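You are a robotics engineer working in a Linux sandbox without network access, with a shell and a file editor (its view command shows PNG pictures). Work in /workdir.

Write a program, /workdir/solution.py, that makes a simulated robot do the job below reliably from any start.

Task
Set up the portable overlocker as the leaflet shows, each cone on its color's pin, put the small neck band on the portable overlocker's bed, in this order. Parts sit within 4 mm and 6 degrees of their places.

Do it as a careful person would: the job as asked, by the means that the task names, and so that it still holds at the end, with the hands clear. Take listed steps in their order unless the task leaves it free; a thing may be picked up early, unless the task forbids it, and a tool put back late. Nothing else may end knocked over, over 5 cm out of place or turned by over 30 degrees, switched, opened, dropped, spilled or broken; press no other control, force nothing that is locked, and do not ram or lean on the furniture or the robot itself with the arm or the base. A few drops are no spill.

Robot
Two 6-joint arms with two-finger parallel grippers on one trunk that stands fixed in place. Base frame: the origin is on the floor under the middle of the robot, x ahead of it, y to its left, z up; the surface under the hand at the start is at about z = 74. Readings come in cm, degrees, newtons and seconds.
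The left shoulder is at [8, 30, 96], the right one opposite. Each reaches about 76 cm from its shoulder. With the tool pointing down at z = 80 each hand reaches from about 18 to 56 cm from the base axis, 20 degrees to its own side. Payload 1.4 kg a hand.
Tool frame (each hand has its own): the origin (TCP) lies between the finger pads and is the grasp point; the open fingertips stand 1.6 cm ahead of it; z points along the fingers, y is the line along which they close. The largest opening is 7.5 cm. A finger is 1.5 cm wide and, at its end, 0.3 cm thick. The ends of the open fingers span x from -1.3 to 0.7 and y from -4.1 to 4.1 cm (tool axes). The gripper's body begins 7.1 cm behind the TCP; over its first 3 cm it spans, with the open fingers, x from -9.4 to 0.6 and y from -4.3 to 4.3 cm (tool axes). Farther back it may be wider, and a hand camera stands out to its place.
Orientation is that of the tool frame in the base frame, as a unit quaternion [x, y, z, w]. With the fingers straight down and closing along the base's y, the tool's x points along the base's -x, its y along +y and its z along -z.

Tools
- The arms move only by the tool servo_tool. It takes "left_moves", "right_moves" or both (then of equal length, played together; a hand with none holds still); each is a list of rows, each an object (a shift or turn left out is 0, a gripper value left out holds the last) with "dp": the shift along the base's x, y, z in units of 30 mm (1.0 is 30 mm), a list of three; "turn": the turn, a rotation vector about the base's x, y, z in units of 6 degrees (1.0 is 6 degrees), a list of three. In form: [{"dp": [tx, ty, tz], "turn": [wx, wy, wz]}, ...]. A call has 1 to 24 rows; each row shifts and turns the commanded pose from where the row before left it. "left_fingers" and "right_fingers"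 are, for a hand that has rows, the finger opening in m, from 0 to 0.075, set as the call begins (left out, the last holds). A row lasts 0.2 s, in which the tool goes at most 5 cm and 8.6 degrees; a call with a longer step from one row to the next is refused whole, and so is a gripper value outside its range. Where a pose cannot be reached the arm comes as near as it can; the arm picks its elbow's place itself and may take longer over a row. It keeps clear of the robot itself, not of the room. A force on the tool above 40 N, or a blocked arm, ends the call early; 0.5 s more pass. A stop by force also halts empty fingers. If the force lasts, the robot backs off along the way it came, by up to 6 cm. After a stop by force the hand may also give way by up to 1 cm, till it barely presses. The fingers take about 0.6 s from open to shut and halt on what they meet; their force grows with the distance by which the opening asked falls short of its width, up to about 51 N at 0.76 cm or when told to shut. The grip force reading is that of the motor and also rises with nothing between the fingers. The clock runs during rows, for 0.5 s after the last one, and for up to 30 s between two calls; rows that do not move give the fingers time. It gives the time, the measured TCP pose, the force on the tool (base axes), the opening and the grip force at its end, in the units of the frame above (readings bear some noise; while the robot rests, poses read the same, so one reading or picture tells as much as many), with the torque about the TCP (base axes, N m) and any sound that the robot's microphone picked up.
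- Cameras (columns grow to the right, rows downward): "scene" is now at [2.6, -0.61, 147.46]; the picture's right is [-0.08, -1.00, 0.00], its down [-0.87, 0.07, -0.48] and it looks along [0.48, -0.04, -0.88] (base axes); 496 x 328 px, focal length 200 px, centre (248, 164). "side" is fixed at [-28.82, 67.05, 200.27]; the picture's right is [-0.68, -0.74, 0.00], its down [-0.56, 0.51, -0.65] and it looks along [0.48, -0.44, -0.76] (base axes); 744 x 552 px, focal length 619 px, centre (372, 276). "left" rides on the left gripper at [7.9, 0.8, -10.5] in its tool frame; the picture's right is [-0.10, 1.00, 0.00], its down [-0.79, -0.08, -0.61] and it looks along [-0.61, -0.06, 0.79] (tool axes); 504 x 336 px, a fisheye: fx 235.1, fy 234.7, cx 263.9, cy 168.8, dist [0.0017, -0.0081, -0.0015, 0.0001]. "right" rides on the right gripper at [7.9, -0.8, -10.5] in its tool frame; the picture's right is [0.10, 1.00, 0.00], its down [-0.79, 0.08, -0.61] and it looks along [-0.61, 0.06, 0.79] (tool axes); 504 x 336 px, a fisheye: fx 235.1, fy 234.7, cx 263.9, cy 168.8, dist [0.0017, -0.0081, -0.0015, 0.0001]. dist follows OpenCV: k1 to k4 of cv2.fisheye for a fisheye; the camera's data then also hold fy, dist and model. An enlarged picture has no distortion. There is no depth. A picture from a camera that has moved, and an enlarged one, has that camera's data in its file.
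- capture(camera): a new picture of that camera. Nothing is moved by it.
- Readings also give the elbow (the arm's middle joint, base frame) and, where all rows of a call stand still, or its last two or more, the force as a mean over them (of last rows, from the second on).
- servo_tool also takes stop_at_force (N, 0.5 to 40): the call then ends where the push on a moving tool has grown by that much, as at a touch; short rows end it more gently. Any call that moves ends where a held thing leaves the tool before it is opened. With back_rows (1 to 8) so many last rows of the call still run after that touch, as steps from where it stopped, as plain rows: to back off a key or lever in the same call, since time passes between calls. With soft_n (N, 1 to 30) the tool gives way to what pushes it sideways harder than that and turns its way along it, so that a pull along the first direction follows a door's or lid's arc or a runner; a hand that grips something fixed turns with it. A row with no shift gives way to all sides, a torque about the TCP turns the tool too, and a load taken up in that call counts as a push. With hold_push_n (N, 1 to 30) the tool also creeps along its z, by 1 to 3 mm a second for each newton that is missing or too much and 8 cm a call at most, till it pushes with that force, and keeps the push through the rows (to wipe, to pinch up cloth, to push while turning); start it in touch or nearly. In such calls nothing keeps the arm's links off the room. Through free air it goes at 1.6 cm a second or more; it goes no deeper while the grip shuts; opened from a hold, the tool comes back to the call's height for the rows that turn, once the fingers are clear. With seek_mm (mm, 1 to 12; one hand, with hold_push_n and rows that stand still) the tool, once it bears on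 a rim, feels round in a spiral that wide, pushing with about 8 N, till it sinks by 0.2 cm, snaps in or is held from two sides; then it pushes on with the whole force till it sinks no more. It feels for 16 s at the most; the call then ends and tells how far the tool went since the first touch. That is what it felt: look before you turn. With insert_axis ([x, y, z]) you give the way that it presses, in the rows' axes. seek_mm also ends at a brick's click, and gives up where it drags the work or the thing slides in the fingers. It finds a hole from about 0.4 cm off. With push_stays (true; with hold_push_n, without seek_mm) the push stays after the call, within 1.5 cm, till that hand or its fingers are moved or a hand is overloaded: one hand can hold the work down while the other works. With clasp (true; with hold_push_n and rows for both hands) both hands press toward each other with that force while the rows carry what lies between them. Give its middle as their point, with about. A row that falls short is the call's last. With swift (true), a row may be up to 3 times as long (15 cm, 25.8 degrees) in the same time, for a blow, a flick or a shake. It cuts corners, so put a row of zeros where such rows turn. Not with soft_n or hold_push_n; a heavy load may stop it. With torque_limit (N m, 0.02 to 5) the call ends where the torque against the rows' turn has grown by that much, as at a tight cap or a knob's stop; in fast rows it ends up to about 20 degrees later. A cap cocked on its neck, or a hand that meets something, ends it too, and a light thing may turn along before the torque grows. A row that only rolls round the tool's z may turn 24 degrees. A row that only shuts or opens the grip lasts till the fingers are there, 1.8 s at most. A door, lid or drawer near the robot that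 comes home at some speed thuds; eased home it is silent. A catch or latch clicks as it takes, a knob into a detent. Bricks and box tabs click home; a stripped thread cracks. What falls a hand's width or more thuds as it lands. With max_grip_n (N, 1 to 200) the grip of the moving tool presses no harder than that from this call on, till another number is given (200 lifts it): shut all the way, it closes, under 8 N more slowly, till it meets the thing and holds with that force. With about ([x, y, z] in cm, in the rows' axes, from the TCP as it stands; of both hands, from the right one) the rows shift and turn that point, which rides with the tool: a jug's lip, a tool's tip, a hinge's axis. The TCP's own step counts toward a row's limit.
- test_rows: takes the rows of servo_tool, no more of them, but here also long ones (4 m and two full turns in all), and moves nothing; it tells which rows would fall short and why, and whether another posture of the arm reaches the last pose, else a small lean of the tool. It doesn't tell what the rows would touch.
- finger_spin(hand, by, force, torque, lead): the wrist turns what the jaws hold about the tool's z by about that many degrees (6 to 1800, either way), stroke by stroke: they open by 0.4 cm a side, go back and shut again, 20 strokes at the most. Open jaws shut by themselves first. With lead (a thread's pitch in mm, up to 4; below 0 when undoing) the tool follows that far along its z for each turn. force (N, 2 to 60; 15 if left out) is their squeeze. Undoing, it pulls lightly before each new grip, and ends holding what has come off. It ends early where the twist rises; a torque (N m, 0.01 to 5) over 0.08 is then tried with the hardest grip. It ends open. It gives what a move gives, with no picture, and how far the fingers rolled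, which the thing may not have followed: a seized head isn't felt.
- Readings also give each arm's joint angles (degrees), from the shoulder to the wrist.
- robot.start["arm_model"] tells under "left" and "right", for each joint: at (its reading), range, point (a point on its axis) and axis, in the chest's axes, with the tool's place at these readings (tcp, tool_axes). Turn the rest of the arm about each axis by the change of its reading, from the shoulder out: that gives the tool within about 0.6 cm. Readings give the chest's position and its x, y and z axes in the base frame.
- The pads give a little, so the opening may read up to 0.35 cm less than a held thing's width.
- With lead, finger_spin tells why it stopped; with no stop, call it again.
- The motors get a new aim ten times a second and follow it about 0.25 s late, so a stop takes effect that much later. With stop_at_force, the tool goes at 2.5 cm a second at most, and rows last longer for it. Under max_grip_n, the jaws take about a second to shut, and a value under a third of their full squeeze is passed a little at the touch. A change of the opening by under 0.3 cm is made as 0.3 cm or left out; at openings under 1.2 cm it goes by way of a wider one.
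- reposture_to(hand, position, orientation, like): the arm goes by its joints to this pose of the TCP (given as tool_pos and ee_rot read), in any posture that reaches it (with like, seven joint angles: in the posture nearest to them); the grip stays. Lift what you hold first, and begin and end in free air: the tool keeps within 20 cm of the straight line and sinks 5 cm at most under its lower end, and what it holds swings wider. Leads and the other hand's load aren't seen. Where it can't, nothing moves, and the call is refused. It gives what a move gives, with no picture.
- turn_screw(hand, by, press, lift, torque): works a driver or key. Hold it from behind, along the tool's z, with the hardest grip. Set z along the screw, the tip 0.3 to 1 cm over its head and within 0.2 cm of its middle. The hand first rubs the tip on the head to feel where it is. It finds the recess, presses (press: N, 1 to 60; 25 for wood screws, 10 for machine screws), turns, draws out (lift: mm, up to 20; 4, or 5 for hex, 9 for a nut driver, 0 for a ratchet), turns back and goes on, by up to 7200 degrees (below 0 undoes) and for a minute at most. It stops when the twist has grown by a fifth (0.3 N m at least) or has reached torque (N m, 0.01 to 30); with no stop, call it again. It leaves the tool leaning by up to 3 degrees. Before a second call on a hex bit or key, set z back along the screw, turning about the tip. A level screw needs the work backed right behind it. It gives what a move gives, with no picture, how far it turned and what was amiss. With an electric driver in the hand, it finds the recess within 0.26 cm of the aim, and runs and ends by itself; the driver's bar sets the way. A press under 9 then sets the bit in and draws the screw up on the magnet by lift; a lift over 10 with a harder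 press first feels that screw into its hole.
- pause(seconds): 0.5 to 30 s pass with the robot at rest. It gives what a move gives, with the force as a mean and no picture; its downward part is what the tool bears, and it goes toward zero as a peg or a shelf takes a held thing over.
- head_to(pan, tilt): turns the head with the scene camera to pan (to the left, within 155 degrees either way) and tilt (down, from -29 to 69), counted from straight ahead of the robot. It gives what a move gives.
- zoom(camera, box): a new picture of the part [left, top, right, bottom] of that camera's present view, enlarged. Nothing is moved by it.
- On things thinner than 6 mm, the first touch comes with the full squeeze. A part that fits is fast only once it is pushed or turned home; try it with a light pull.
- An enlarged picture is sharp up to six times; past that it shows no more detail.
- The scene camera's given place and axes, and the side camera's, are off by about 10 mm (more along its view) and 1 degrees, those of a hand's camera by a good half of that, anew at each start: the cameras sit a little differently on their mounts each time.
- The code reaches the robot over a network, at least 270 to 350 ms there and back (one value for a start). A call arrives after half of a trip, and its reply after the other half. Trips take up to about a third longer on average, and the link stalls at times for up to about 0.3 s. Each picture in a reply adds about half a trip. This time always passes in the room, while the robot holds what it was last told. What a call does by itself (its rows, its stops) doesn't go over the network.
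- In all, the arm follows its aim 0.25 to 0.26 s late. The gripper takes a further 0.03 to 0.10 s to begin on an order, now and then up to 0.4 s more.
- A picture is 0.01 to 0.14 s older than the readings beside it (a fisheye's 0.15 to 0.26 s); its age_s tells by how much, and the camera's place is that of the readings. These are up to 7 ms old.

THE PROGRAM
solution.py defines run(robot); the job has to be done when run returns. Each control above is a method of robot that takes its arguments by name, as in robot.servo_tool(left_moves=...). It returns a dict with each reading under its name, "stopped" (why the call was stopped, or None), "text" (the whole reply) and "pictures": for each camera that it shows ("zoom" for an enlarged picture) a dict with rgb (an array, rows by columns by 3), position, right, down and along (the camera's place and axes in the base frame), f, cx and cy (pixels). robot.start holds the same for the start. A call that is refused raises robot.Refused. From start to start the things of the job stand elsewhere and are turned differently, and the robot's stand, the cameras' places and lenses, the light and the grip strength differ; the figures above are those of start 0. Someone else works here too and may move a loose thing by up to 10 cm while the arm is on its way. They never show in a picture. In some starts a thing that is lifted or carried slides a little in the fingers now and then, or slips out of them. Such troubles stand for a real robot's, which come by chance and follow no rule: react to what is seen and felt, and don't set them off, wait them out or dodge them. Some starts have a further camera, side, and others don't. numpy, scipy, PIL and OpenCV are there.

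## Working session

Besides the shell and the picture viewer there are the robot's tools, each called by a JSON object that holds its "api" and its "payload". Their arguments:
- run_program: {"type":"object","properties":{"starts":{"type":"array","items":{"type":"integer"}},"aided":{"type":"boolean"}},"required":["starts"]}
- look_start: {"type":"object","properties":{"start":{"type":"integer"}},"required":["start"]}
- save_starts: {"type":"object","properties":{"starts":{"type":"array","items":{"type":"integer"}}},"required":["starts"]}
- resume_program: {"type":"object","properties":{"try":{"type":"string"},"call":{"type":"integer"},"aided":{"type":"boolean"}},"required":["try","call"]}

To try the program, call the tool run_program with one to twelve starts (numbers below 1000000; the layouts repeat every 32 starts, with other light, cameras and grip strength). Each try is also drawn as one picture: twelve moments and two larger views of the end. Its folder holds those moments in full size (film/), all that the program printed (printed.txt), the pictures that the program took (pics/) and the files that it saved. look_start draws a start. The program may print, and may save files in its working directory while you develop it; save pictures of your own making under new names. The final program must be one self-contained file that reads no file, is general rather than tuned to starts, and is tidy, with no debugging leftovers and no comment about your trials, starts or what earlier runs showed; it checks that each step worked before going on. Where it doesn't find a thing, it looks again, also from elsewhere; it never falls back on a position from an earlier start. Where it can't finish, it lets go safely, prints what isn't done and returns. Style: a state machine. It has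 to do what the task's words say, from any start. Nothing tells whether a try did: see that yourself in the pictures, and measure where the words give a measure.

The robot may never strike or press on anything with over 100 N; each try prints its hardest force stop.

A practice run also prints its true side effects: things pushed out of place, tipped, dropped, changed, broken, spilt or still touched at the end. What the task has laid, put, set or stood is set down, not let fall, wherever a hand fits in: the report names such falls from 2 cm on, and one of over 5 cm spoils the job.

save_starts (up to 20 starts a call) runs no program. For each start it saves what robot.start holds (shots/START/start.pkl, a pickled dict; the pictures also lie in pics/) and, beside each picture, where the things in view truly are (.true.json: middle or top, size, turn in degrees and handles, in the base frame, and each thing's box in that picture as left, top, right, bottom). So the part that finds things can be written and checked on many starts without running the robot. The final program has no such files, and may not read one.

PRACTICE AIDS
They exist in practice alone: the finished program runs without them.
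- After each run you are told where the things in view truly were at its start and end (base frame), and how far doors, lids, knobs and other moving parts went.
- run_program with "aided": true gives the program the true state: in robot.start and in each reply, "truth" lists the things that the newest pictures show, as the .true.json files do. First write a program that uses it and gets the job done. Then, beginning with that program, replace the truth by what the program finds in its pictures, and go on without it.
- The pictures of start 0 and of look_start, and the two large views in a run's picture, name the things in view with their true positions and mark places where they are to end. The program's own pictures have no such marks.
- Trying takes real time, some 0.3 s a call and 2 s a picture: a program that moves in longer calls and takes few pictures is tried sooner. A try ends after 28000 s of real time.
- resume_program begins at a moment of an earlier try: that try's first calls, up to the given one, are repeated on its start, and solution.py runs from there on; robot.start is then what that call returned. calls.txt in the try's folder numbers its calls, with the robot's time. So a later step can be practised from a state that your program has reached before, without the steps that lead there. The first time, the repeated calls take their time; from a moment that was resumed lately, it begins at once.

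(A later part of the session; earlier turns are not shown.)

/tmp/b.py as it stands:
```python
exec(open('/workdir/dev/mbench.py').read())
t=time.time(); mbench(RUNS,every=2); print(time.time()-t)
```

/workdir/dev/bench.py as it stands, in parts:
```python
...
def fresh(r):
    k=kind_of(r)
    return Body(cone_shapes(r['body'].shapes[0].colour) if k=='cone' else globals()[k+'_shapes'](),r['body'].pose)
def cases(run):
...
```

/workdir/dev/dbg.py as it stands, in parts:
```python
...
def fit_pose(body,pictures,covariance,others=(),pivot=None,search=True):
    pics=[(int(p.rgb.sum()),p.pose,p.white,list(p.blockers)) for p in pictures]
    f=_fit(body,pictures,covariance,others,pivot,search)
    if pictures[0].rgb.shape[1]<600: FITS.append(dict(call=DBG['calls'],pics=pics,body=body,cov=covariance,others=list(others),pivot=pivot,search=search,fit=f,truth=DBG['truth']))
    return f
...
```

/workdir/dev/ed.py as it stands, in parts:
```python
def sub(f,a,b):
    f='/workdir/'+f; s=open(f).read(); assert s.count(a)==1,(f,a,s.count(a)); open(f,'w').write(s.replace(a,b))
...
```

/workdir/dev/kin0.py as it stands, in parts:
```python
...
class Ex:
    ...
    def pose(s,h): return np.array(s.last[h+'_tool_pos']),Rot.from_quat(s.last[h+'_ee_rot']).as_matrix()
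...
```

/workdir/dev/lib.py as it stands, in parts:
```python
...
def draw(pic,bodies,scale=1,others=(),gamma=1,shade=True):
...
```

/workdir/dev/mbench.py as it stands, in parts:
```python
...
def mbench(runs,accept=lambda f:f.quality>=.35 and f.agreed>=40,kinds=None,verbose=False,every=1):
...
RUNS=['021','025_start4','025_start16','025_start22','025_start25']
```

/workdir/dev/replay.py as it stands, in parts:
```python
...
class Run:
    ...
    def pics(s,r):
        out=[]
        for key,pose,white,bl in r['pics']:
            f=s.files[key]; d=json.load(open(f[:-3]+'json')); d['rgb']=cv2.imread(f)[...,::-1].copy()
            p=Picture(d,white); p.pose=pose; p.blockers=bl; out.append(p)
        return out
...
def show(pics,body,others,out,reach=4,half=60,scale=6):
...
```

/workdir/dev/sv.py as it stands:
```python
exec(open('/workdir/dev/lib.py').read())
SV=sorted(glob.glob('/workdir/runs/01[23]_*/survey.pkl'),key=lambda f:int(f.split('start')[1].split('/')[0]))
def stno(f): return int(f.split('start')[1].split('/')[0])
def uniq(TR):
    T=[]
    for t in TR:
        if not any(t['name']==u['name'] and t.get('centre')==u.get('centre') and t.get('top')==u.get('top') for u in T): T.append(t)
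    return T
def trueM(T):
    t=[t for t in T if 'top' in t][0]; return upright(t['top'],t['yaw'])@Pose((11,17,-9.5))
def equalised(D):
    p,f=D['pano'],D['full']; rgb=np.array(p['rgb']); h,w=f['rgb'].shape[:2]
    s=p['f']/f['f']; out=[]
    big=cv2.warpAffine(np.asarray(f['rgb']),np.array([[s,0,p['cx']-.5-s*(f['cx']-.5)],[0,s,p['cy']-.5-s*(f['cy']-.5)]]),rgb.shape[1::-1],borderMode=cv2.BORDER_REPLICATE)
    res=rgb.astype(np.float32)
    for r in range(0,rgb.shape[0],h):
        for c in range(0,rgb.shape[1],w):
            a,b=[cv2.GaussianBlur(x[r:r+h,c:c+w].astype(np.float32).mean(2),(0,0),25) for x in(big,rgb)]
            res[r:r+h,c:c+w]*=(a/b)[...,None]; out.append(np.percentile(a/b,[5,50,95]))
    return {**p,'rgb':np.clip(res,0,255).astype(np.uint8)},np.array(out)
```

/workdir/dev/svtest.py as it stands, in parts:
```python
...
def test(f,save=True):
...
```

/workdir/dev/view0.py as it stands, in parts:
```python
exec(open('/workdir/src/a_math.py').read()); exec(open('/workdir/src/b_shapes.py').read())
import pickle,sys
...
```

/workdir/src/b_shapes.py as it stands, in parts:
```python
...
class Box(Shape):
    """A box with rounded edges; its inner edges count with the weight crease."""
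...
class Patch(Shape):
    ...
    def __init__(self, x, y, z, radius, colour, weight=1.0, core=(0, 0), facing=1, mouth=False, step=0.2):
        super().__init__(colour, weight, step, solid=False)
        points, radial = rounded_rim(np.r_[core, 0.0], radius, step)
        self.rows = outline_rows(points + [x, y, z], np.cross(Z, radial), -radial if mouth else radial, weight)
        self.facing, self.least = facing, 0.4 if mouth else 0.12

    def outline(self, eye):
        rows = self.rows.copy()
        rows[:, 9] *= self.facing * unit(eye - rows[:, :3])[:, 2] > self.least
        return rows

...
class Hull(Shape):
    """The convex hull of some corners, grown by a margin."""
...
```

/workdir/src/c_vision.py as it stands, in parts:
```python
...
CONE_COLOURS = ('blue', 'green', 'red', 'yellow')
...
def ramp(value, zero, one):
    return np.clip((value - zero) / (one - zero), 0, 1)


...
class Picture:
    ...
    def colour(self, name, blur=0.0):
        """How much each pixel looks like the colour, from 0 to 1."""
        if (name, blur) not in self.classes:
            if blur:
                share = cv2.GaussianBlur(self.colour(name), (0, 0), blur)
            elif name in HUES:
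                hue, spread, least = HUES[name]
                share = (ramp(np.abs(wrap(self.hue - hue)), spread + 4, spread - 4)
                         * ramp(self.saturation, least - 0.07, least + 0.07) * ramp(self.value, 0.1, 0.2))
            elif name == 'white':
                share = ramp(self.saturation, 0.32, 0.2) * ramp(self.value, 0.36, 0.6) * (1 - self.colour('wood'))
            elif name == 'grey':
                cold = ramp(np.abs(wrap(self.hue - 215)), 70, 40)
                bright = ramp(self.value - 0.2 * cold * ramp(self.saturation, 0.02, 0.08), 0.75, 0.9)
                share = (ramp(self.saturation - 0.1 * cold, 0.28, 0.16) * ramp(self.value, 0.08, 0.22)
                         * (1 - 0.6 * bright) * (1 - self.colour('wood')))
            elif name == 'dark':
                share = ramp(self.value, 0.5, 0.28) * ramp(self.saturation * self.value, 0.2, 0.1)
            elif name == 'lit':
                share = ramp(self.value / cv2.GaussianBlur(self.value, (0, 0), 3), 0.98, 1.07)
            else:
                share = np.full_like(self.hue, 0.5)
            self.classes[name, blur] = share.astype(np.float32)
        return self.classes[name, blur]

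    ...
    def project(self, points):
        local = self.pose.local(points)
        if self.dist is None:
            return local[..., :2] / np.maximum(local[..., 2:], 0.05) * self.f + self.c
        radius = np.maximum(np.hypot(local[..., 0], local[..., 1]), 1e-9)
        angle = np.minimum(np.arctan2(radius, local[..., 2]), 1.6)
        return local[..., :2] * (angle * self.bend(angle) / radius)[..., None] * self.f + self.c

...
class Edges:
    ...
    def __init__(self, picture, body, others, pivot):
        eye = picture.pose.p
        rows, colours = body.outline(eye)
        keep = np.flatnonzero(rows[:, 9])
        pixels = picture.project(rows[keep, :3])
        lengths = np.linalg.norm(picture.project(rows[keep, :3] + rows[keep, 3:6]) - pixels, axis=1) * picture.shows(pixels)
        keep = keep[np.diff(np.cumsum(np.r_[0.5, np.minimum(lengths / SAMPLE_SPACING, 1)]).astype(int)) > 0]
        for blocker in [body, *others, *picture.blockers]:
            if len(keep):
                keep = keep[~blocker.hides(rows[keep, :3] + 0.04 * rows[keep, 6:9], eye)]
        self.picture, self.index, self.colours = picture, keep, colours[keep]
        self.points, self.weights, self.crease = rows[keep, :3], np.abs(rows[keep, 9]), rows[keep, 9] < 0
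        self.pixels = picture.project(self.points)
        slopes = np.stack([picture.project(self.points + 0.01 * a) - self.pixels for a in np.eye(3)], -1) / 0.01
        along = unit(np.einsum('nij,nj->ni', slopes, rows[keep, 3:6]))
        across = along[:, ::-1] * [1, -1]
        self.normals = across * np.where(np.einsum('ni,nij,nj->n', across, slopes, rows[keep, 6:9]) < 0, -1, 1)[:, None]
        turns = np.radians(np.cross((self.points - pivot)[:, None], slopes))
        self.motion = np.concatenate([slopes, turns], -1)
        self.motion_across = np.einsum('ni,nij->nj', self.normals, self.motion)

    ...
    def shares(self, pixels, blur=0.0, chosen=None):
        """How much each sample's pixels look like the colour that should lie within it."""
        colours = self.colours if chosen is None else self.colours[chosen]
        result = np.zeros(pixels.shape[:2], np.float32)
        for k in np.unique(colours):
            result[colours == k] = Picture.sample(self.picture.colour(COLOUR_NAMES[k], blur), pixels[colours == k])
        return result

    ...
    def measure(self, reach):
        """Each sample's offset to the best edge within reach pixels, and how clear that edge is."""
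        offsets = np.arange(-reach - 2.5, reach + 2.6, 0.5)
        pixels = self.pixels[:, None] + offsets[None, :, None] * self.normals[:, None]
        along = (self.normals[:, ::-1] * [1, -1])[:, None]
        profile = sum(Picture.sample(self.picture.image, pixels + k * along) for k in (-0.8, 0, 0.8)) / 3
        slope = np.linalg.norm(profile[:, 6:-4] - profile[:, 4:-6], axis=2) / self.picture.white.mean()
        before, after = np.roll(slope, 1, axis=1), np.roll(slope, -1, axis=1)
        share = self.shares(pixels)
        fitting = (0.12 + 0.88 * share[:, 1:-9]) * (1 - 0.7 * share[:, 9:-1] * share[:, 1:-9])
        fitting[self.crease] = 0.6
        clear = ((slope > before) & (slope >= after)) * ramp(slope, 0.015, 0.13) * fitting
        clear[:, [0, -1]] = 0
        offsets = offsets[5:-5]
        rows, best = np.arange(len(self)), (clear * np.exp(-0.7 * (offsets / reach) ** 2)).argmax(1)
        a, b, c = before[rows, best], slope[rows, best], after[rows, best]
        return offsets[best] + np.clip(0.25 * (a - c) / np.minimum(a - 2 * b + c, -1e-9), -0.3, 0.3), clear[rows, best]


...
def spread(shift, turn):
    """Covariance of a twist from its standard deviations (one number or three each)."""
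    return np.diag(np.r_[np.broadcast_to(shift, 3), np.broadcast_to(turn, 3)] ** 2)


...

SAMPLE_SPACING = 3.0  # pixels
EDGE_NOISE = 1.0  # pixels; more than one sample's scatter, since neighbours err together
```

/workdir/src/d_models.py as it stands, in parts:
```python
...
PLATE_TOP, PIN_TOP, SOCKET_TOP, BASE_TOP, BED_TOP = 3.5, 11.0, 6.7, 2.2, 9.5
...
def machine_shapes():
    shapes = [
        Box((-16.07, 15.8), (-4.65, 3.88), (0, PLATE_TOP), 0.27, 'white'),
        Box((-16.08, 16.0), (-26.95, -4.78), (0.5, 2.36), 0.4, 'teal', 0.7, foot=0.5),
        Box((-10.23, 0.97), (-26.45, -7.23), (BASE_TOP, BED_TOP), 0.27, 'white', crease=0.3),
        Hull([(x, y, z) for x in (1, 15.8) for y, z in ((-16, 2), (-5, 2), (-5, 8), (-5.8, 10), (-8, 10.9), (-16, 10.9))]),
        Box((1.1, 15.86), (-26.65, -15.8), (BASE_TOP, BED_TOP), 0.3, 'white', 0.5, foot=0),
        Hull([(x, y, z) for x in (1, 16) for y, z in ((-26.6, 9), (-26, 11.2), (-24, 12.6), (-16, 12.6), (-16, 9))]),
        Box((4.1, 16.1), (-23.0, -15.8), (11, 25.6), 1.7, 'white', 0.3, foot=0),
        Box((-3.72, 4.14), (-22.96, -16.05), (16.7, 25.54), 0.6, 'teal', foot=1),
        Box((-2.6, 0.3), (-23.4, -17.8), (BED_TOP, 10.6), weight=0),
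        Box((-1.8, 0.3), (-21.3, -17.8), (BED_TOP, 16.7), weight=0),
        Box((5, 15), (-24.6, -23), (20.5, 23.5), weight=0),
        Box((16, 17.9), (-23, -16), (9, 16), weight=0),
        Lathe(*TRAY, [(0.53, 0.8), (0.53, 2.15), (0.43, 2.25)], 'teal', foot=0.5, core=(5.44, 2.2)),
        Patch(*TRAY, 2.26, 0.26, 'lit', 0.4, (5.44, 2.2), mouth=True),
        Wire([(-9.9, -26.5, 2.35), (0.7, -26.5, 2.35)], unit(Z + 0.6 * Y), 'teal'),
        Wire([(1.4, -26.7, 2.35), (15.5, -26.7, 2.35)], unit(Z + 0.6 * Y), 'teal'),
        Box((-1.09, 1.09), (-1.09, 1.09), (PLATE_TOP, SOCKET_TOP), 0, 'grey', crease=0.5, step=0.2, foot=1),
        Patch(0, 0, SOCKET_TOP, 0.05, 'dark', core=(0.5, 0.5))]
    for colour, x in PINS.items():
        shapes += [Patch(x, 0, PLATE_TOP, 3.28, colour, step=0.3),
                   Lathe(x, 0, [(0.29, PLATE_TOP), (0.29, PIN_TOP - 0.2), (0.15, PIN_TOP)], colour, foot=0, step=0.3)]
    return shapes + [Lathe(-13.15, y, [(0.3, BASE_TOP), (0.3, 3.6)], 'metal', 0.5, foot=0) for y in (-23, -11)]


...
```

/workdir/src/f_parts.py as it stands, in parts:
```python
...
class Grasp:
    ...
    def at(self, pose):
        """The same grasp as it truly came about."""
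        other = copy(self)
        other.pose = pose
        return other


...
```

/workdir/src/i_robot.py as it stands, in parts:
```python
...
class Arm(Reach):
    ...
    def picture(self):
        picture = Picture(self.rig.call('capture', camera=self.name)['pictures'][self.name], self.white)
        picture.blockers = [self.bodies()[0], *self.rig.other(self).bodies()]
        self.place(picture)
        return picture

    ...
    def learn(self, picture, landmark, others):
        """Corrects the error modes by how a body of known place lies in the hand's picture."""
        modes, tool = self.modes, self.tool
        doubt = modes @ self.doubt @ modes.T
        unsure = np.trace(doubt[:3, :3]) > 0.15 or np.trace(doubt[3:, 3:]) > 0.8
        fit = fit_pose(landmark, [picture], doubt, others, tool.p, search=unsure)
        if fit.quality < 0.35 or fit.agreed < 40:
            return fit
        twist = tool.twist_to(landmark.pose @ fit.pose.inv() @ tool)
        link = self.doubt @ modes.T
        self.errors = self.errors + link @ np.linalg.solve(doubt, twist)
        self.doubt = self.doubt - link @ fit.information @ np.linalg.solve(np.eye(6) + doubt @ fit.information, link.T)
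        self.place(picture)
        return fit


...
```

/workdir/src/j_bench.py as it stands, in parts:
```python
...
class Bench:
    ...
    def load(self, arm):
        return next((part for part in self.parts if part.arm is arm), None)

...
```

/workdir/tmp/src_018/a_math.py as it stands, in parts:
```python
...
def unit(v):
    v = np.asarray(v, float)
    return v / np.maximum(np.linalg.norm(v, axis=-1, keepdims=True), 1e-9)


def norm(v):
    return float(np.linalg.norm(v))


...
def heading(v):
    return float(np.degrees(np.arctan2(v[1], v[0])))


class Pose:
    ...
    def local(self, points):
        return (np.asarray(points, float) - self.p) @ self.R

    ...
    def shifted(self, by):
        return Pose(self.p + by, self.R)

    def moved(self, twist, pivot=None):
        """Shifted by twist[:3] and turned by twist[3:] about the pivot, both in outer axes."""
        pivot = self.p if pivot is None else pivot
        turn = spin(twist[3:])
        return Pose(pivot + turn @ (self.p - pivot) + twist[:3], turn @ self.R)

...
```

```bash
cd /workdir && cat dev/ed.py && cat > /tmp/e.py <<'E'
exec(open('/workdir/dev/ed.py').read())
sub('d_models',"""        Box((1.1, 15.86), (-26.65, -15.8), (BASE_TOP, BED_TOP), 0.3, 'white', 0.5, foot=0),
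        Hull([(x, y, z) for x in (1, 16) for y, z in ((-26.6, 9), (-26, 11.2), (-24, 12.6), (-16, 12.6), (-16, 9))]),
        Box((4.1, 16.1), (-23.0, -15.8), (11, 25.6), 1.7, 'white', 0.3, foot=0),
""","""        Box((1.1, 15.86), (-26.65, -15.8), (BASE_TOP, BED_TOP), 0.3, 'white', 0.5, foot=0),
        Hull([(x, y, z) for x in (0.98, 16) for y, z in ((-26.8, 8.9), (-26.8, 9.6), (-26, 11.2), (-24, 12.6), (-15.7, 12.6), (-15.7, 8.9))]),
        Box((4.1, 16.1), (-23.0, -15.8), (7, 25.6), 1.7, 'white', 0.3, foot=0),
""")
sub('b_shapes',"""        self.facing, self.least = facing, 0.4 if mouth else 0.12

    def outline(self, eye):
        rows = self.rows.copy()
        rows[:, 9] *= self.facing * unit(eye - rows[:, :3])[:, 2] > self.least
""","""        self.facing, self.mouth = facing, mouth

    def outline(self, eye):
        rows = self.rows.copy()
        views = unit(eye - rows[:, :3])
        rows[:, 9] *= self.facing * views[:, 2] > np.where(self.mouth & ((views * rows[:, 6:9]).sum(1) > -0.5), 0.4, 0.12)
""")
E
python /tmp/e.py; python /tmp/b.py; cat > /tmp/b2.py <<'E'
exec(open('/workdir/dev/mbench.py').read())
mbench(RUNS,lambda f:f.quality>.2 and f.agreed>20,['catcher'],True,3)
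E
python /tmp/b2.py
```

```text
def sub(f,a,b):
    f='/workdir/'+f; s=open(f).read(); assert s.count(a)==1,(f,a,s.count(a)); open(f,'w').write(s.replace(a,b))
def between(f,a,b,new):
    f='/workdir/'+f; s=open(f).read(); assert s.count(a)==1,(f,a,s.count(a)); i=s.index(a); j=s.index(b,i+1) if b else len(s); open(f,'w').write(s[:i]+new+s[j:])
extension  22 mean [-0.04  0.06 -0.11] rms [0.09 0.23 0.18] prior [0.14 0.25 0.16] q 0.70 min 0.47 n 103 acc 0.91
catcher    46 mean [-0.02 -0.1   0.17] rms [0.11 0.17 0.18] prior [0.11 0.18 0.19] q 0.32 min 0.06 n 45 acc 0.39
holder     39 mean [-0.04  0.03  0.  ] rms [0.07 0.05 0.06] prior [0.09 0.1  0.08] q 0.85 min 0.64 n 293 acc 1.00
cone       42 mean [-0.02  0.02  0.01] rms [0.06 0.05 0.05] prior [0.05 0.08 0.08] q 0.85 min 0.72 n 241 acc 1.00
tree       2 mean [ 0.02 -0.08 -0.17] rms [0.06 0.12 0.3 ] prior [0.06 0.12 0.3 ] q 0.84 min 0.70 n 9 acc 0.00
10.149447202682495
021 79 catcher [ 0.34 -0.02 -0.07] [ 0.53  0.05 -0.06] q0.35 n63
021 91 catcher [-0.12 -0.19  0.05] [ 0.01 -0.01  0.11] q0.35 n53
025_start4 92 catcher [ 0.03 -0.15  0.15] [ 0.08 -0.1   0.14] q0.32 n61
025_start4 103 catcher [ 0.06 -0.07  0.  ] [ 0.09 -0.    0.01] q0.28 n56
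025_start16 171 catcher [-0.27 -0.21  0.09] [-0.27 -0.09 -0.02] q0.24 n34
025_start16 181 catcher [-0.26 -0.23  0.19] [-0.32 -0.06  0.08] q0.27 n39
025_start16 192 catcher [-0.15 -0.35  0.17] [-0.12 -0.15  0.08] q0.20 n27
025_start16 201 catcher [-0.19 -0.3   0.28] [-0.1  -0.02  0.25] q0.21 n28
025_start16 212 catcher [-0.16 -0.36  0.2 ] [-0.12 -0.21  0.16] q0.06 n8
025_start16 223 catcher [-0.25 -0.29  0.2 ] [-0.25 -0.04  0.08] q0.22 n29
025_start16 243 catcher [ 0.06 -0.13  0.12] [0.03 0.05 0.12] q0.27 n36
025_start16 253 catcher [ 0.02 -0.16  0.18] [0.06 0.02 0.16] q0.29 n38
025_start16 264 catcher [-0.02 -0.17  0.2 ] [0.04 0.07 0.16] q0.29 n39
025_start16 274 catcher [-0.06 -0.16  0.26] [-0.01  0.11  0.21] q0.28 n38
025_start16 286 catcher [-0.05 -0.12  0.26] [-0.03  0.07  0.25] q0.30 n41
025_start16 297 catcher [-0.04 -0.23  0.23] [-0.01 -0.01  0.22] q0.27 n36
025_start16 308 catcher [-0.09 -0.18  0.27] [-0.06  0.07  0.24] q0.28 n39
025_start16 317 catcher [-0.12 -0.11  0.2 ] [-0.15 -0.02  0.18] q0.22 n32
025_start16 329 catcher [-0.01 -0.24  0.21] [-0.05 -0.08  0.12] q0.19 n26
025_start16 368 catcher [-0.08  0.06  0.2 ] [-0.06  0.08  0.21] q0.39 n53
025_start25 102 catcher [-0.07  0.01  0.17] [0.07 0.09 0.18] q0.44 n72
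025_start25 114 catcher [ 0.03 -0.03  0.18] [0.09 0.04 0.18] q0.36 n46
025_start25 123 catcher [0.03 0.07 0.24] [0.05 0.06 0.21] q0.37 n45
025_start25 134 catcher [0.01 0.08 0.16] [0.06 0.06 0.16] q0.41 n51
025_start25 145 catcher [0.05 0.04 0.22] [0.11 0.04 0.23] q0.38 n49
025_start25 157 catcher [0.08 0.1  0.16] [0.11 0.02 0.17] q0.47 n66
025_start25 168 catcher [0.08 0.15 0.3 ] [0.23 0.05 0.35] q0.35 n52
025_start25 180 catcher [ 0.05 -0.08  0.19] [0.08 0.03 0.21] q0.38 n50
025_start25 192 catcher [ 0.08 -0.03  0.14] [0.1  0.02 0.13] q0.36 n50
025_start25 211 catcher [0.09 0.05 0.19] [0.1  0.06 0.15] q0.42 n50
025_start25 223 catcher [ 0.11 -0.09  0.08] [0.11 0.06 0.07] q0.48 n73
catcher    31 mean [ 0.01 -0.01  0.16] rms [0.16 0.11 0.18] prior [0.13 0.17 0.19] q 0.31 min 0.06 n 45 acc 0.90Traceback (most recent call last):
  File "/tmp/e.py", line 2, in <module>
    sub('d_models',"""        Box((1.1, 15.86), (-26.65, -15.8), (BASE_TOP, BED_TOP), 0.3, 'white', 0.5, foot=0),
    ~~~^^^^^^^^^^^^^^^^^^^^^^^^^^^^^^^^^^^^^^^^^^^^^^^^^^^^^^^^^^^^^^^^^^^^^^^^^^^^^^^^^^^^^^^^^^^^^^^^^^^^^^^^^^
            Hull([(x, y, z) for x in (1, 16) for y, z in ((-26.6, 9), (-26, 11.2), (-24, 12.6), (-16, 12.6), (-16, 9))]),
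            ^^^^^^^^^^^^^^^^^^^^^^^^^^^^^^^^^^^^^^^^^^^^^^^^^^^^^^^^^^^^^^^^^^^^^^^^^^^^^^^^^^^^^^^^^^^^^^^^^^^^^^^^^^^^^
    ...<3 lines>...
            Box((4.1, 16.1), (-23.0, -15.8), (7, 25.6), 1.7, 'white', 0.3, foot=0),
            ^^^^^^^^^^^^^^^^^^^^^^^^^^^^^^^^^^^^^^^^^^^^^^^^^^^^^^^^^^^^^^^^^^^^^^^
    """)
    ^^^^
  File "<string>", line 2, in sub
FileNotFoundError: [Errno 2] No such file or directory: '/workdir/d_models'
```

```bash
cd /workdir && cat > dev/ed.py <<'E'
def _p(f): return '/workdir/'+f if '/' in f else f'/workdir/src/{f}.py'
def sub(f,a,b):
    f=_p(f); s=open(f).read(); assert s.count(a)==1,(f,a[:60],s.count(a)); open(f,'w').write(s.replace(a,b))
def between(f,a,b,new):
    f=_p(f); s=open(f).read(); assert s.count(a)==1,(f,a[:60],s.count(a)); i=s.index(a); j=s.index(b,i+1) if b else len(s); open(f,'w').write(s[:i]+new+s[j:])
E
python /tmp/e.py 2>&1 | tail -1; python /tmp/b.py; dev/lg 025_start25 mount survey learn | awk '/PLAN trim/{f=1} /PLAN holder/{f=0} f' | grep -B1 lower | grep -v '^--' | cut -c1-120 | sed 's/refit trim catcher//' | head -50
```

```text
extension  22 mean [-0.04  0.06 -0.11] rms [0.09 0.23 0.18] prior [0.14 0.25 0.16] q 0.70 min 0.46 n 103 acc 0.91
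catcher    46 mean [-0.   -0.06  0.17] rms [0.08 0.15 0.18] prior [0.11 0.18 0.19] q 0.35 min 0.14 n 47 acc 0.57
holder     39 mean [-0.04  0.03 -0.  ] rms [0.07 0.05 0.06] prior [0.09 0.1  0.08] q 0.85 min 0.67 n 293 acc 1.00
cone       42 mean [-0.02  0.02  0.01] rms [0.06 0.05 0.05] prior [0.05 0.08 0.08] q 0.85 min 0.72 n 239 acc 1.00
tree       2 mean [ 0.02 -0.08 -0.17] rms [0.06 0.12 0.3 ] prior [0.06 0.12 0.3 ] q 0.84 min 0.71 n 9 acc 0.00
10.389980554580688
[78|165|100] == SET_DOWN trim catcher
[79|168|101] lower F5 h 0.34 [-0.33 0.09] [2.7 -1.9 1.2]
[80|169|102] lower F4 h 1.05 [-0.34 0.13] [3.2 -1.6 1. ]
[116|226|139]  q0.98 at [9.58 -29.72 2.87] t0.4 y179.6 d0.11/0.3 err [0.09 -0.02 0.27] T 1 yaw 0.0
[117|228|140] lower F5 h 0.85 [-0.13 -0.11] [0.4 -0.1 -2. ]
[127|237|147]  q0.98 at [9.62 -29.7 2.91] t0.3 y179.5 d0.11/0.1 err [0.03 0. 0.21] T 1 yaw 0.0
[128|240|148] lower F5 h 1.02 [0.07 -0.14] [-5.5 -0.3 -1. ]
[130|241|150]  q0.98 at [9.79 -29.69 3.02] t0.2 y179.4 d0.15/0.2 err [0.09 0.01 0.22] T 1 yaw 0.0
[131|243|151] lower F5 h 1.86 [0.09 -0.02] [1.5 0.1 -0.2]
[132|244|152] lower F8 h 1.16 [0.05 -0.03] [3. 0.9 1.1]
[142|254|158]  q0.98 at [9.44 -29.71 2.88] t0.1 y179.9 d0.02/0.1 err [0.04 -0.01 0.18] T 1 yaw 0.0
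[143|256|159] lower F5 h 1.19 [0.02 0.01] [7.2 0.5 -0.1]
[153|265|167]  q0.99 at [9.65 -29.48 2.94] t0.1 y179.5 d0.04/0.0 err [0.05 0.02 0.24] T 1 yaw 0.0
[154|267|168] lower F5 h 1.58 [0.16 0.11] [-8.5 -1.1 -0.1]
[155|269|169] lower F8 h 1.16 [-0.02 0.07] [-4.6 -1.3 -0.7]
[160|273|173]  q0.98 at [9.67 -29.87 2.98] t0.1 y179.8 d0.01/0.0 err [0.07 -0.27 0.18] T 1 yaw 0.0
[161|275|174] lower F5 h 1.71 [-0.13 -0.07] [-3.3 -0.1 -1.1]
[162|276|175] lower F8 h 1.25 [-0.15 -0.07] [3.5 0.5 -0.4]
[172|286|182]  q0.98 at [10.07 -29.59 3.12] t0.2 y179.7 d0.04/0.2 err [0.07 0. 0.22] T 1 yaw 0.0
[173|288|183] lower F5 h 1.66 [-0.01 -0.04] [-3.5 -0.9 -1.1]
[174|289|184] lower F8 h 1.29 [-0.19 -0.01] [5.2 0.2 -1. ]
[192|306|196]  q0.98 at [9.5 -29.67 3.03] t0.1 y179.8 d0.18/0.1 err [0.1 0.03 0.13] T 1 yaw 0.0
[193|308|197] lower F5 h 1.25 [0.04 0.11] [-6.8 -0.8 0.3]
[208|330|214]  q0.99 at [9.68 -29.66 2.86] t0.2 y179.6 d0.03/0.1 err [0.07 0.05 0.26] T 1 yaw 0.0
[209|332|215] lower F5 h 0.87 [0.12 0.07] [-6.9 -1.5 0. ]
[219|342|222]  q0.98 at [9.69 -29.64 2.92] t0.0 y179.7 d0.02/0.1 err [0.09 0.06 0.12] T 1 yaw 0.0
[220|345|224] lower F5 h 0.16 [0.01 -0.07] [1.2 -0.7 1.5]
```

```bash
cd /workdir && cat > /tmp/b3.py <<'E'
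exec(open('/workdir/dev/mbench.py').read())
def bench2(runs,every=2,kinds=None,perturb=0):
    res={}; g=np.random.default_rng(1)
    for run in runs:
      for n,(R,r,k,true,mid) in enumerate(cases(run)):
        if n%every or kinds and k not in kinds or norm(r['others'][0].pose.local(true)-[0,-12,5])>30: continue
        P=R.pics(r); b=fresh(r)
        if perturb: b=b.at(b.pose.moved(perturb*np.linalg.cholesky(r['cov'])@g.standard_normal(6),r['pivot']))
        fit=fit_pose(b,P,r['cov'],r['others'],b.pose(mid),r['search'])
        bad=fit_pose(b.at(b.pose.shifted(4*unit(np.cross(P[0].pose.R[:,2],g.standard_normal(3))))),P,spread(.2,1.5),r['others'],None,False)
        res.setdefault(k,[]).append((*(fit.pose(mid)-true),fit.quality,bad.quality))
    for k,v in res.items():
        v=np.array(v); print(k.ljust(10),len(v),'mean',v[:,:3].mean(0),'rms',np.sqrt((v[:,:3]**2).mean(0)),f'q {v[:,3].mean():.2f} min {v[:,3].min():.2f} | false q {v[:,4].mean():.2f} max {v[:,4].max():.2f}')
bench2(RUNS)
E
python /tmp/b3.py
cat > /tmp/e.py <<'E'
exec(open('/workdir/dev/ed.py').read())
sub('c_vision',"""        slope = np.linalg.norm(profile[:, 6:-4] - profile[:, 4:-6], axis=2) / self.picture.white.mean()
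""","""        light = 0.3 * self.picture.white.mean() + 0.7 * profile.mean(2).max(1, keepdims=True)
        slope = np.linalg.norm(profile[:, 6:-4] - profile[:, 4:-6], axis=2) / light
""")
E
python /tmp/e.py; python /tmp/b3.py; python /tmp/b.py
```

```text
extension  28 mean [ 0.03 -0.03 -0.01] rms [0.12 0.21 0.19] q 0.78 min 0.58 | false q 0.07 max 0.28
catcher    46 mean [-0.02 -0.11  0.18] rms [0.12 0.18 0.19] q 0.86 min 0.68 | false q 0.14 max 0.61
holder     40 mean [-0.03  0.04 -0.01] rms [0.07 0.06 0.05] q 0.72 min 0.44 | false q 0.06 max 0.17
cone       47 mean [-0.01  0.03  0.01] rms [0.07 0.05 0.06] q 0.49 min 0.22 | false q 0.03 max 0.24
tree       4 mean [ 0.04  0.12 -0.04] rms [0.07 0.19 0.08] q 0.73 min 0.67 | false q 0.18 max 0.28
extension  28 mean [ 0.02 -0.03 -0.02] rms [0.12 0.21 0.19] q 0.83 min 0.67 | false q 0.08 max 0.29
catcher    46 mean [-0.02 -0.11  0.18] rms [0.11 0.18 0.19] q 0.90 min 0.69 | false q 0.16 max 0.73
holder     40 mean [-0.03  0.04 -0.01] rms [0.07 0.06 0.05] q 0.85 min 0.65 | false q 0.09 max 0.25
cone       47 mean [-0.02  0.03  0.01] rms [0.07 0.05 0.06] q 0.58 min 0.34 | false q 0.03 max 0.24
tree       4 mean [ 0.03  0.09 -0.02] rms [0.06 0.15 0.08] q 0.81 min 0.77 | false q 0.21 max 0.27
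extension  22 mean [-0.04  0.06 -0.1 ] rms [0.09 0.23 0.18] prior [0.14 0.25 0.16] q 0.74 min 0.54 n 106 acc 0.91
catcher    46 mean [ 0.   -0.03  0.15] rms [0.1  0.12 0.16] prior [0.11 0.18 0.19] q 0.43 min 0.30 n 59 acc 0.89
holder     39 mean [-0.04  0.03 -0.  ] rms [0.07 0.05 0.06] prior [0.09 0.1  0.08] q 0.88 min 0.72 n 304 acc 1.00
cone       42 mean [-0.02  0.02  0.01] rms [0.06 0.05 0.05] prior [0.05 0.08 0.08] q 0.87 min 0.74 n 244 acc 1.00
tree       2 mean [ 0.02 -0.08 -0.17] rms [0.06 0.12 0.3 ] prior [0.06 0.12 0.3 ] q 0.85 min 0.72 n 9 acc 0.00
10.881312847137451
```

```bash
cd /workdir && cat > /tmp/e.py <<'E'
exec(open('/workdir/dev/ed.py').read())
sub('c_vision',"""        fitting = (0.12 + 0.88 * share[:, 1:-9]) * (1 - 0.7 * share[:, 9:-1] * share[:, 1:-9])
""","""        within = np.maximum(share, self.shares(pixels - SHEEN * self.normals[:, None]) * self.threads[:, None])[:, 1:-9]
        fitting = (0.12 + 0.88 * within) * (1 - 0.7 * share[:, 9:-1] * within)
""")
sub('c_vision',"""        self.pixels = picture.project(self.points)
""","""        self.pixels, self.threads = picture.project(self.points), self.colours < len(CONE_COLOURS)
""")
sub('c_vision',"""SAMPLE_SPACING = 3.0  # pixels
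""","""SAMPLE_SPACING = 3.0  # pixels
SHEEN = 4.0  # pixels; so far from a cone's edge the thread's gloss may hide its colour
""")
E
python /tmp/e.py; sed -i 's/^bench2(RUNS)/bench2(RUNS,kinds=sys.argv[1:])/' /tmp/b3.py; python /tmp/b3.py cone; python /tmp/b.py | grep -e holder -e cone
cat > /tmp/e.py <<'E'
exec(open('/workdir/dev/ed.py').read())
sub('c_vision',"ramp(self.value, 0.36, 0.6)","ramp(self.value, 0.22, 0.5)")
E
python /tmp/e.py; python /tmp/b3.py; python /tmp/b.py
```

```text
cone       47 mean [-0.02  0.03  0.01] rms [0.07 0.05 0.05] q 0.71 min 0.53 | false q 0.02 max 0.12
holder     39 mean [-0.04  0.03 -0.  ] rms [0.07 0.05 0.06] prior [0.09 0.1  0.08] q 0.88 min 0.72 n 304 acc 1.00
cone       42 mean [-0.02  0.02  0.01] rms [0.06 0.05 0.05] prior [0.05 0.08 0.08] q 0.87 min 0.75 n 245 acc 1.00
extension  28 mean [ 0.03 -0.03 -0.01] rms [0.12 0.21 0.19] q 0.83 min 0.68 | false q 0.09 max 0.34
catcher    46 mean [-0.02 -0.11  0.18] rms [0.11 0.18 0.19] q 0.90 min 0.69 | false q 0.16 max 0.73
holder     40 mean [-0.03  0.04 -0.01] rms [0.07 0.06 0.05] q 0.85 min 0.65 | false q 0.09 max 0.25
cone       47 mean [-0.02  0.03  0.01] rms [0.07 0.05 0.05] q 0.75 min 0.54 | false q 0.04 max 0.26
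tree       4 mean [ 0.03  0.09 -0.02] rms [0.06 0.14 0.09] q 0.81 min 0.77 | false q 0.22 max 0.30
extension  22 mean [-0.05  0.06 -0.1 ] rms [0.09 0.23 0.18] prior [0.14 0.25 0.16] q 0.74 min 0.57 n 107 acc 0.91
catcher    46 mean [ 0.   -0.03  0.15] rms [0.08 0.11 0.16] prior [0.11 0.18 0.19] q 0.46 min 0.30 n 62 acc 0.96
holder     39 mean [-0.04  0.03 -0.  ] rms [0.07 0.05 0.06] prior [0.09 0.1  0.08] q 0.89 min 0.74 n 306 acc 1.00
cone       42 mean [-0.02  0.03  0.01] rms [0.06 0.05 0.05] prior [0.05 0.08 0.08] q 0.88 min 0.76 n 247 acc 1.00
tree       2 mean [ 0.02 -0.08 -0.17] rms [0.06 0.12 0.3 ] prior [0.06 0.12 0.3 ] q 0.85 min 0.75 n 9 acc 0.00
10.600190877914429
```

```bash
cd /workdir && cat > /tmp/b4.py <<'E'
exec(open('/workdir/dev/mbench.py').read())
ims=[]
for run in ['018','021']+RUNS[1:]:
  out=[]
  for n,(R,r,k,true,mid) in enumerate(cases(run)):
    if k!='extension' or norm(r['others'][0].pose.local(true)-[0,-12,5])>22: continue
    P=R.pics(r); b=fresh(r)
    fit=fit_pose(b,P,r['cov'],r['others'],b.pose(mid),r['search'])
    e=fit.pose(mid)-true; s=unit(true-P[0].pose.p); out.append(f"{r['call']}:{e@s:.2f}")
    if (run,r['call']) in (('025_start16',90),('025_start16',102),('025_start16',137)): ims+=show(P,b.at(fit.pose),r['others'],None,4,60,4)
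  print(run,*out)
cv2.imwrite('/tmp/a.png',np.hstack(ims))
E
python /tmp/b4.py
```

```text
018 49:-0.03 52:0.08 56:0.09 61:0.24
021 50:0.03 53:0.08 57:0.36
025_start4 52:0.08 56:0.21 60:0.20 64:0.21
025_start16 78:0.08 82:0.19 86:0.23 90:0.27 94:0.25 98:0.53 100:0.78 102:0.86 113:0.31 117:0.29 123:0.11 125:0.06 129:0.18 133:0.08 137:0.09 141:0.12 145:0.27
025_start22 50:-0.16 54:-0.20 58:-0.18 62:-0.22 66:0.30 70:0.34 72:0.26 84:0.14 87:0.11 92:-0.06 94:-0.02 98:0.01 102:-0.07 106:-0.03
025_start25 48:0.04 52:0.13 56:0.40
```

View /tmp/a.png

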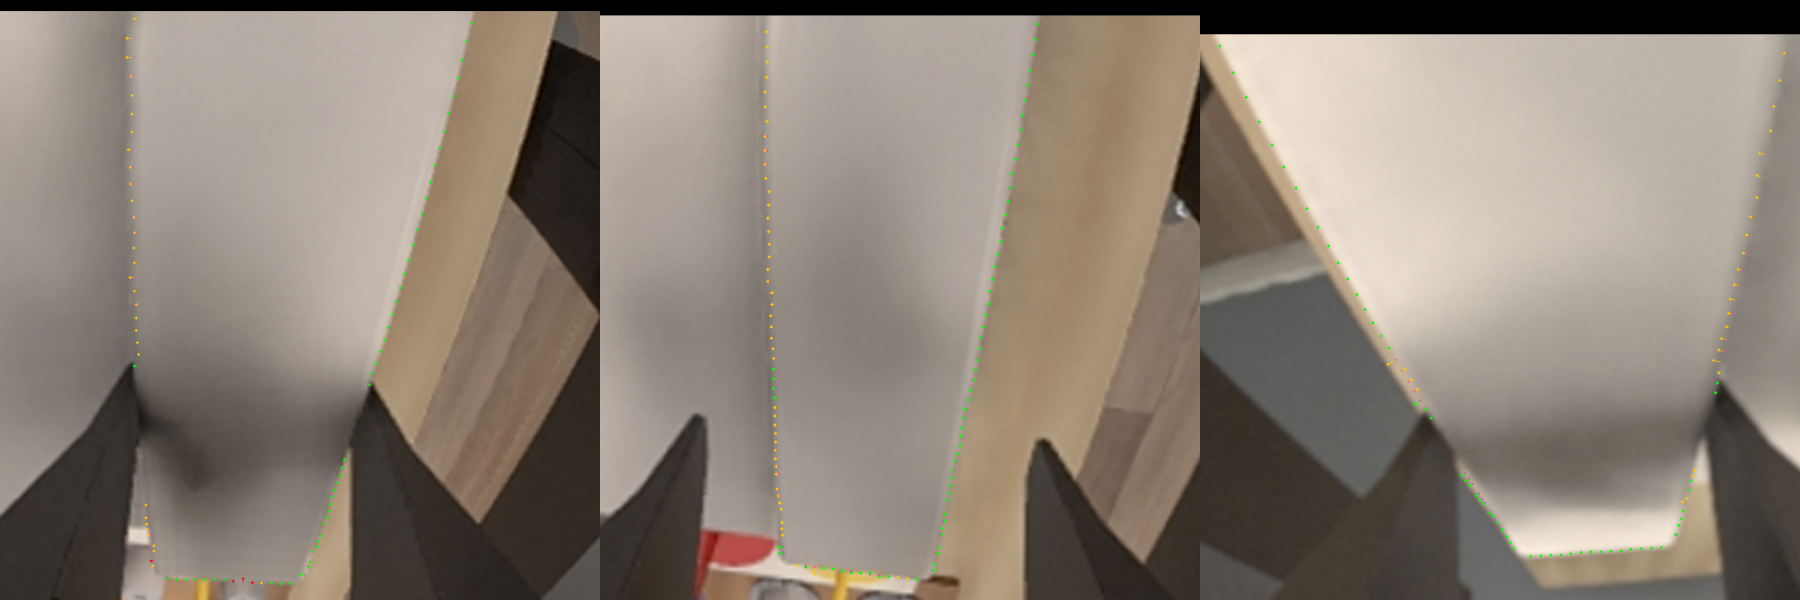

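```bash
cd /workdir && cat dev/svtest.py | head -40; cat dev/feas2.py | head -40; python - <<'E'
import json,glob
for s in (12,14,16,25,28):
    t=json.load(open(glob.glob(f'/workdir/shots/{s}/pics/*scene*.true.json')[0]))
    t=t if isinstance(t,list) else t.get('things',t)
    for x in t:
        if x['name']=='thread cone' and x.get('tilt',0)>30: print(s,{k:v for k,v in x.items() if k!='box'})
E
```

```text
exec(open('/workdir/dev/sv.py').read())
class FakeRig:
    def __init__(s,D):
        s.D=D; s.askew=Pose(); s.arms=[]
    def panorama(s,pts):
        p=Picture(equalised(s.D)[0]); p.pose=p.given@s.askew
        J=s.D['joints']; bl=[]
        for side,j in zip((1,-1),J):
            r=Reach(side); c,rad=r.balls(np.array(j),3.0); ch=np.r_[:len(LINK_RADII),-5:0]; P=Posture(side,np.array(j))
            bl+=[Body(hand_shapes(3.0),Pose(P.p[0],P.R[0])),Body([Balls(c[0,ch],rad[ch])])]
        p.blockers=bl; return p
def bench_for(D):
    steps=[s for st in leaflet() for s in st]
    global Rig
    keep=Rig; Rig=lambda robot:FakeRig(D)
    try: b=Hands(None,[Part(s.name,s.kind) for s in steps])
    finally: Rig=keep
    return b,steps
def test(f,save=True):
    D=load(f); T=uniq(D['truth']); M=trueM(T); b,steps=bench_for(D); t=time.time(); p=b.survey(); t=time.time()-t
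    out=[]
    for part in b.parts:
        if not part.pose: out.append(f'{part.name}:LOST'); continue
        C=[u for u in T if u['name'].split()[-1]==part.name.split()[-1] and 'centre' in u]
        mine=b.machine.pose.local(part.middle); e=min((norm(mine-M.local(u['centre'])) for u in C),default=-1)
        out.append(f'{part.name.split()[0][:3]}{part.name.split()[-1][:2]} {part.score:.2f}/{e:.1f}'+('L' if part.pose.tilt>45 else '')+('!!' if e>1.2 else ''))
    print(stno(f),f'{t:.1f}s',' '.join(out),'H',len(b.heaps),flush=True)
    if save: cv2.imwrite(f'/workdir/tmp/sv{stno(f)}.jpg',draw(p,[b.machine]+[q.body for q in b.parts if q.pose],shade=False))
    return b,p
if __name__=='__main__':
    for f in SV:
        if len(sys.argv)<2 or str(stno(f)) in sys.argv[1:]: test(f)
exec(open('/workdir/dev/feas.py').read().split("if __name__")[0])
arms=[Reach(1),Reach(-1)]
def air_stops(kind):
    return [upright((x,y,z),yaw)@Pose(-kind.middle) for x in (27,34) for y in (-20,-8,4,16) for z in (97,) for yaw in ([0] if kind.round else range(0,180,30))]
def d(arm,s):
    if s is None: return '-'
    z=s.tool.R[:,2]; return f'{s.cost:.1f}(t{angle_between(z,-Z):.0f} h{heading(z):.0f})'
for a in sys.argv[1:]:
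    st=int(a.rstrip('f')); M,parts,fixed=world(st,a.endswith('f')); print('---',a,M.p)
    off=M.p-[42.7,13.7,74] if st!=12 else np.array([-5,5,0])
    jobs=[('bed extension',upright((-13.15,-17,2.2+1.4),90),2.5),('trim catcher',Pose((9.6,-29.55,.9)),2.2)]
    jobs+=[('cone holder',Pose((x,0,3.5)),8.3) for x in PINS.values()]+[('thread cone',Pose((x,0,3.9)),8.3) for x in PINS.values()]+[('thread tree',Pose((0,0,3.5)),4.5)]
    done=set()
    for n,g,rise in jobs:
        t0=time.time(); C=[i for i,p in enumerate(parts) if p[0]==n and i not in done]
        i=min(C,key=lambda i:parts[i][1].p[0]); k=KINDS[n]
        obs=fixed+[KINDS[p[0]].body.at(p[1]) for j,p in enumerate(parts) if j!=i]
        if n.split()[1] in os.environ.get('ONLY',n):
            spots=[off+p for p in ([(34,-50,74),(28,-50,74)] if parts[i][1].p[1]<0 else [(34,51,74),(28,53,74)])]
            T=[] if 'tree' in n else [Pose(s+r.p-(R@k.middle)*[1,1,0],R) for s in spots for r in k.rests for R in k.turnings(r,30)]
            c=Planner(arms,k,parts[i][1],M@g,rise,obs).plan(T,air_stops(k))
            if c is None: print(n,'NONE')
            elif c.cost>3.3 or not c.final: print(f'{n[-7:]:8}',f"{c.cost:.1f} {'RL'[c.arm.side>0]} w{c.grasp.width}",d(c.arm,c.pick),d(c.arm,c.place),'' if c.final else f'via {c.target.p.round()} yaw{c.target.yaw:.0f} tilt{c.target.tilt:.0f}',f"taker w{c.taker.grasp.width} {d(0,c.taker.site)}" if c.taker else '',f'{time.time()-t0:.0f}s')
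        parts[i][1]=M@g; done.add(i)
12 {'name': 'thread cone', 'centre': [59.5, 37.3, 76.3], 'size': [5.7, 5.4, 11.3], 'yaw': 108.0, 'tilt': 95, 'foot_top_z': [72.3, 80.3]}
14 {'name': 'thread cone', 'centre': [44.0, 39.3, 77.4], 'size': [5.7, 5.4, 11.3], 'yaw': -2.0, 'tilt': 81, 'foot_top_z': [73.8, 81.0]}
16 {'name': 'thread cone', 'centre': [63.4, 39.0, 76.3], 'size': [5.7, 5.4, 11.3], 'yaw': 128.0, 'tilt': 95, 'foot_top_z': [72.0, 80.7]}
25 {'name': 'thread cone', 'centre': [69.5, 19.0, 76.3], 'size': [5.7, 5.4, 11.3], 'yaw': 89.0, 'tilt': 95, 'foot_top_z': [72.0, 80.7]}
28 {'name': 'thread cone', 'centre': [60.8, 35.0, 76.3], 'size': [5.7, 5.4, 11.3], 'yaw': 83.0, 'tilt': 95, 'foot_top_z': [73.1, 79.5]}
```

```bash
cd /workdir && cat > /tmp/e.py <<'E'
exec(open('/workdir/dev/ed.py').read())
sub('i_robot',"        if fit.quality < 0.35 or fit.agreed < 40:\n","        if fit.quality < 0.3 or fit.agreed < (45 if unsure else 25):\n")
E
python /tmp/e.py; cat > /tmp/c.py <<'E'
src=open('/workdir/dev/svtest.py').read().split("if __name__")[0]; exec(src)
ims=[]
for f in SV:
    b,p=test(f,False)
    for q in b.parts:
        if q.pose and q.pose.tilt>45:
            print('   lying',q.name,q.middle,'axis heading',round(heading(q.pose.R[:,2])),'tilt',round(q.pose.tilt))
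            im=draw(p,[q.body],shade=False); u=p.project(q.middle).astype(int)
            ims.append(cv2.resize(cv2.copyMakeBorder(im,*[150]*4,0)[u[1]+30:u[1]+330,u[0]:u[0]+300],(450,450)))
cv2.imwrite('/tmp/a.png',np.hstack(ims))
E
python /tmp/c.py
```

```text
0 6.2s bedex 0.97/0.4 trica 0.96/0.6 conho 0.96/0.4 conho 0.96/0.3 conho 0.96/0.4 conho 0.99/0.4 bluco 0.90/0.3 greco 0.92/0.4 redco 0.89/0.5 yelco 0.82/0.3 thrtr 0.93/0.1 necba 1.00/1.0 H 3
4 6.4s bedex 0.97/0.2 trica 0.92/0.6 conho 0.94/0.4 conho 0.95/0.1 conho 0.97/0.4 conho 0.99/0.4 bluco 0.87/0.4 greco 0.67/0.5 redco 0.85/0.3 yelco 0.90/0.3 thrtr 0.77/0.8 necba 0.92/0.9 H 3
7 6.0s bedex 0.92/0.7 trica 0.90/0.7 conho 0.85/0.3 conho 0.96/0.4 conho 0.96/0.4 conho 0.97/0.4 bluco 0.93/0.3 greco 0.91/0.4 redco 0.90/0.5 yelco 0.90/0.5 thrtr 0.72/1.7!! necba 1.00/1.0 H 3
11 6.7s bedex 0.97/0.3 trica 0.96/0.7 conho 0.96/0.4 conho 0.97/0.4 conho 0.97/0.4 conho 0.99/0.5 bluco 0.88/0.4 greco 0.88/0.4 redco 0.91/0.4 yelco 0.80/0.4 thrtr 0.58/4.2!! necba 1.00/1.1 H 3
12 9.0s bedex 0.98/0.2 trica 0.83/0.4 conho 0.92/0.4 conho 0.96/0.4 conho 0.96/0.4 conho 0.98/0.3 bluco 0.92/0.4 greco 0.57/0.5L redco 0.92/0.5 yelco 0.83/0.4 thrtr 0.94/0.2 necba 1.00/1.1 H 3
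   lying green cone [57.71 38.41 76.69] axis heading 4 tilt 96
13 6.6s bedex 0.95/0.4 trica 0.93/0.5 conho 0.79/0.3 conho 0.93/0.4 conho 0.93/0.4 conho 0.95/0.4 bluco 0.93/0.3 greco 0.94/0.4 redco 0.90/0.2 yelco 0.90/0.3 thrtr 0.60/3.0!! necba 1.00/1.1 H 3
14 7.3s bedex 0.96/0.4 trica 0.96/0.5 conho 0.94/0.4 conho 0.95/0.4 conho 0.97/0.4 conho 0.98/0.4 bluco 0.88/0.3 greco 0.79/0.3 redco 0.80/0.6L yelco 0.84/0.4 thrtr 0.88/0.1 necba 0.85/0.9 H 3
   lying red cone [43.7  38.35 76.93] axis heading 87 tilt 82
16 7.4s bedex 0.94/0.3 trica 0.81/0.7 conho 0.85/0.4 conho 0.88/0.2 conho 0.94/0.3 conho 0.95/0.3 bluco 0.89/0.4 greco 0.44/0.8L redco 0.92/0.4 yelco 0.81/0.4 thrtr 0.92/0.2 necba 1.00/1.1 H 3
   lying green cone [63.05 36.4  76.84] axis heading 35 tilt 96
17 7.1s bedex 0.84/0.5 trica 0.83/0.7 conho 0.97/0.5 conho 0.98/0.4 conho 0.99/0.4 conho 0.99/0.4 bluco 0.89/0.3 greco 0.79/0.7 redco 0.92/0.1 yelco 0.82/0.2 thrtr 0.93/0.1 necba 1.00/1.1 H 3
19 8.2s bedex 0.96/0.3 trica 0.95/0.5 conho 0.98/0.3 conho 0.98/0.4 conho 0.99/0.3 conho 1.00/0.2 bluco 0.91/0.2 greco 0.91/0.6 redco 0.93/0.5 yelco 0.84/0.3 thrtr 0.91/0.0 necba 0.98/1.2!! H 3
22 7.9s bedex 1.00/0.3 trica 0.95/0.5 conho 0.85/0.5 conho 0.87/0.4 conho 0.95/0.4 conho 0.95/0.3 bluco 0.93/0.3 greco 0.82/0.6 redco 0.85/0.3 yelco 0.90/0.4 thrtr 0.95/0.2 necba 1.00/0.9 H 4
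25 6.7s bedex 0.93/0.5 trica 0.82/0.7 conho 0.96/0.5 conho 0.96/0.4 conho 0.97/0.4 conho 0.98/0.3 bluco 0.92/0.4 greco 0.91/0.4 redco 0.88/0.4 yelco 0.46/1.0L thrtr 0.91/0.0 necba 1.00/1.0 H 3
   lying yellow cone [69.54 19.41 76.97] axis heading -4 tilt 96
27 6.3s bedex 0.96/0.3 trica 0.97/0.6 conho 0.95/0.3 conho 0.95/0.4 conho 0.96/0.4 conho 0.98/0.5 bluco 0.88/0.4 greco 0.88/0.3 redco 0.94/0.5 yelco 0.83/0.6 thrtr 0.86/0.5 necba 1.00/1.1 H 3
28 6.2s bedex 0.92/0.3 trica 0.81/0.6 conho 0.86/0.3 conho 0.93/0.4 conho 0.98/0.5 conho 0.99/0.4 bluco 0.91/0.4 greco 0.92/0.4 redco 0.91/0.4 yelco 0.63/0.7L thrtr 0.94/0.2 necba 1.00/1.0 H 3
   lying yellow cone [60.06 32.88 76.83] axis heading -7 tilt 96
```

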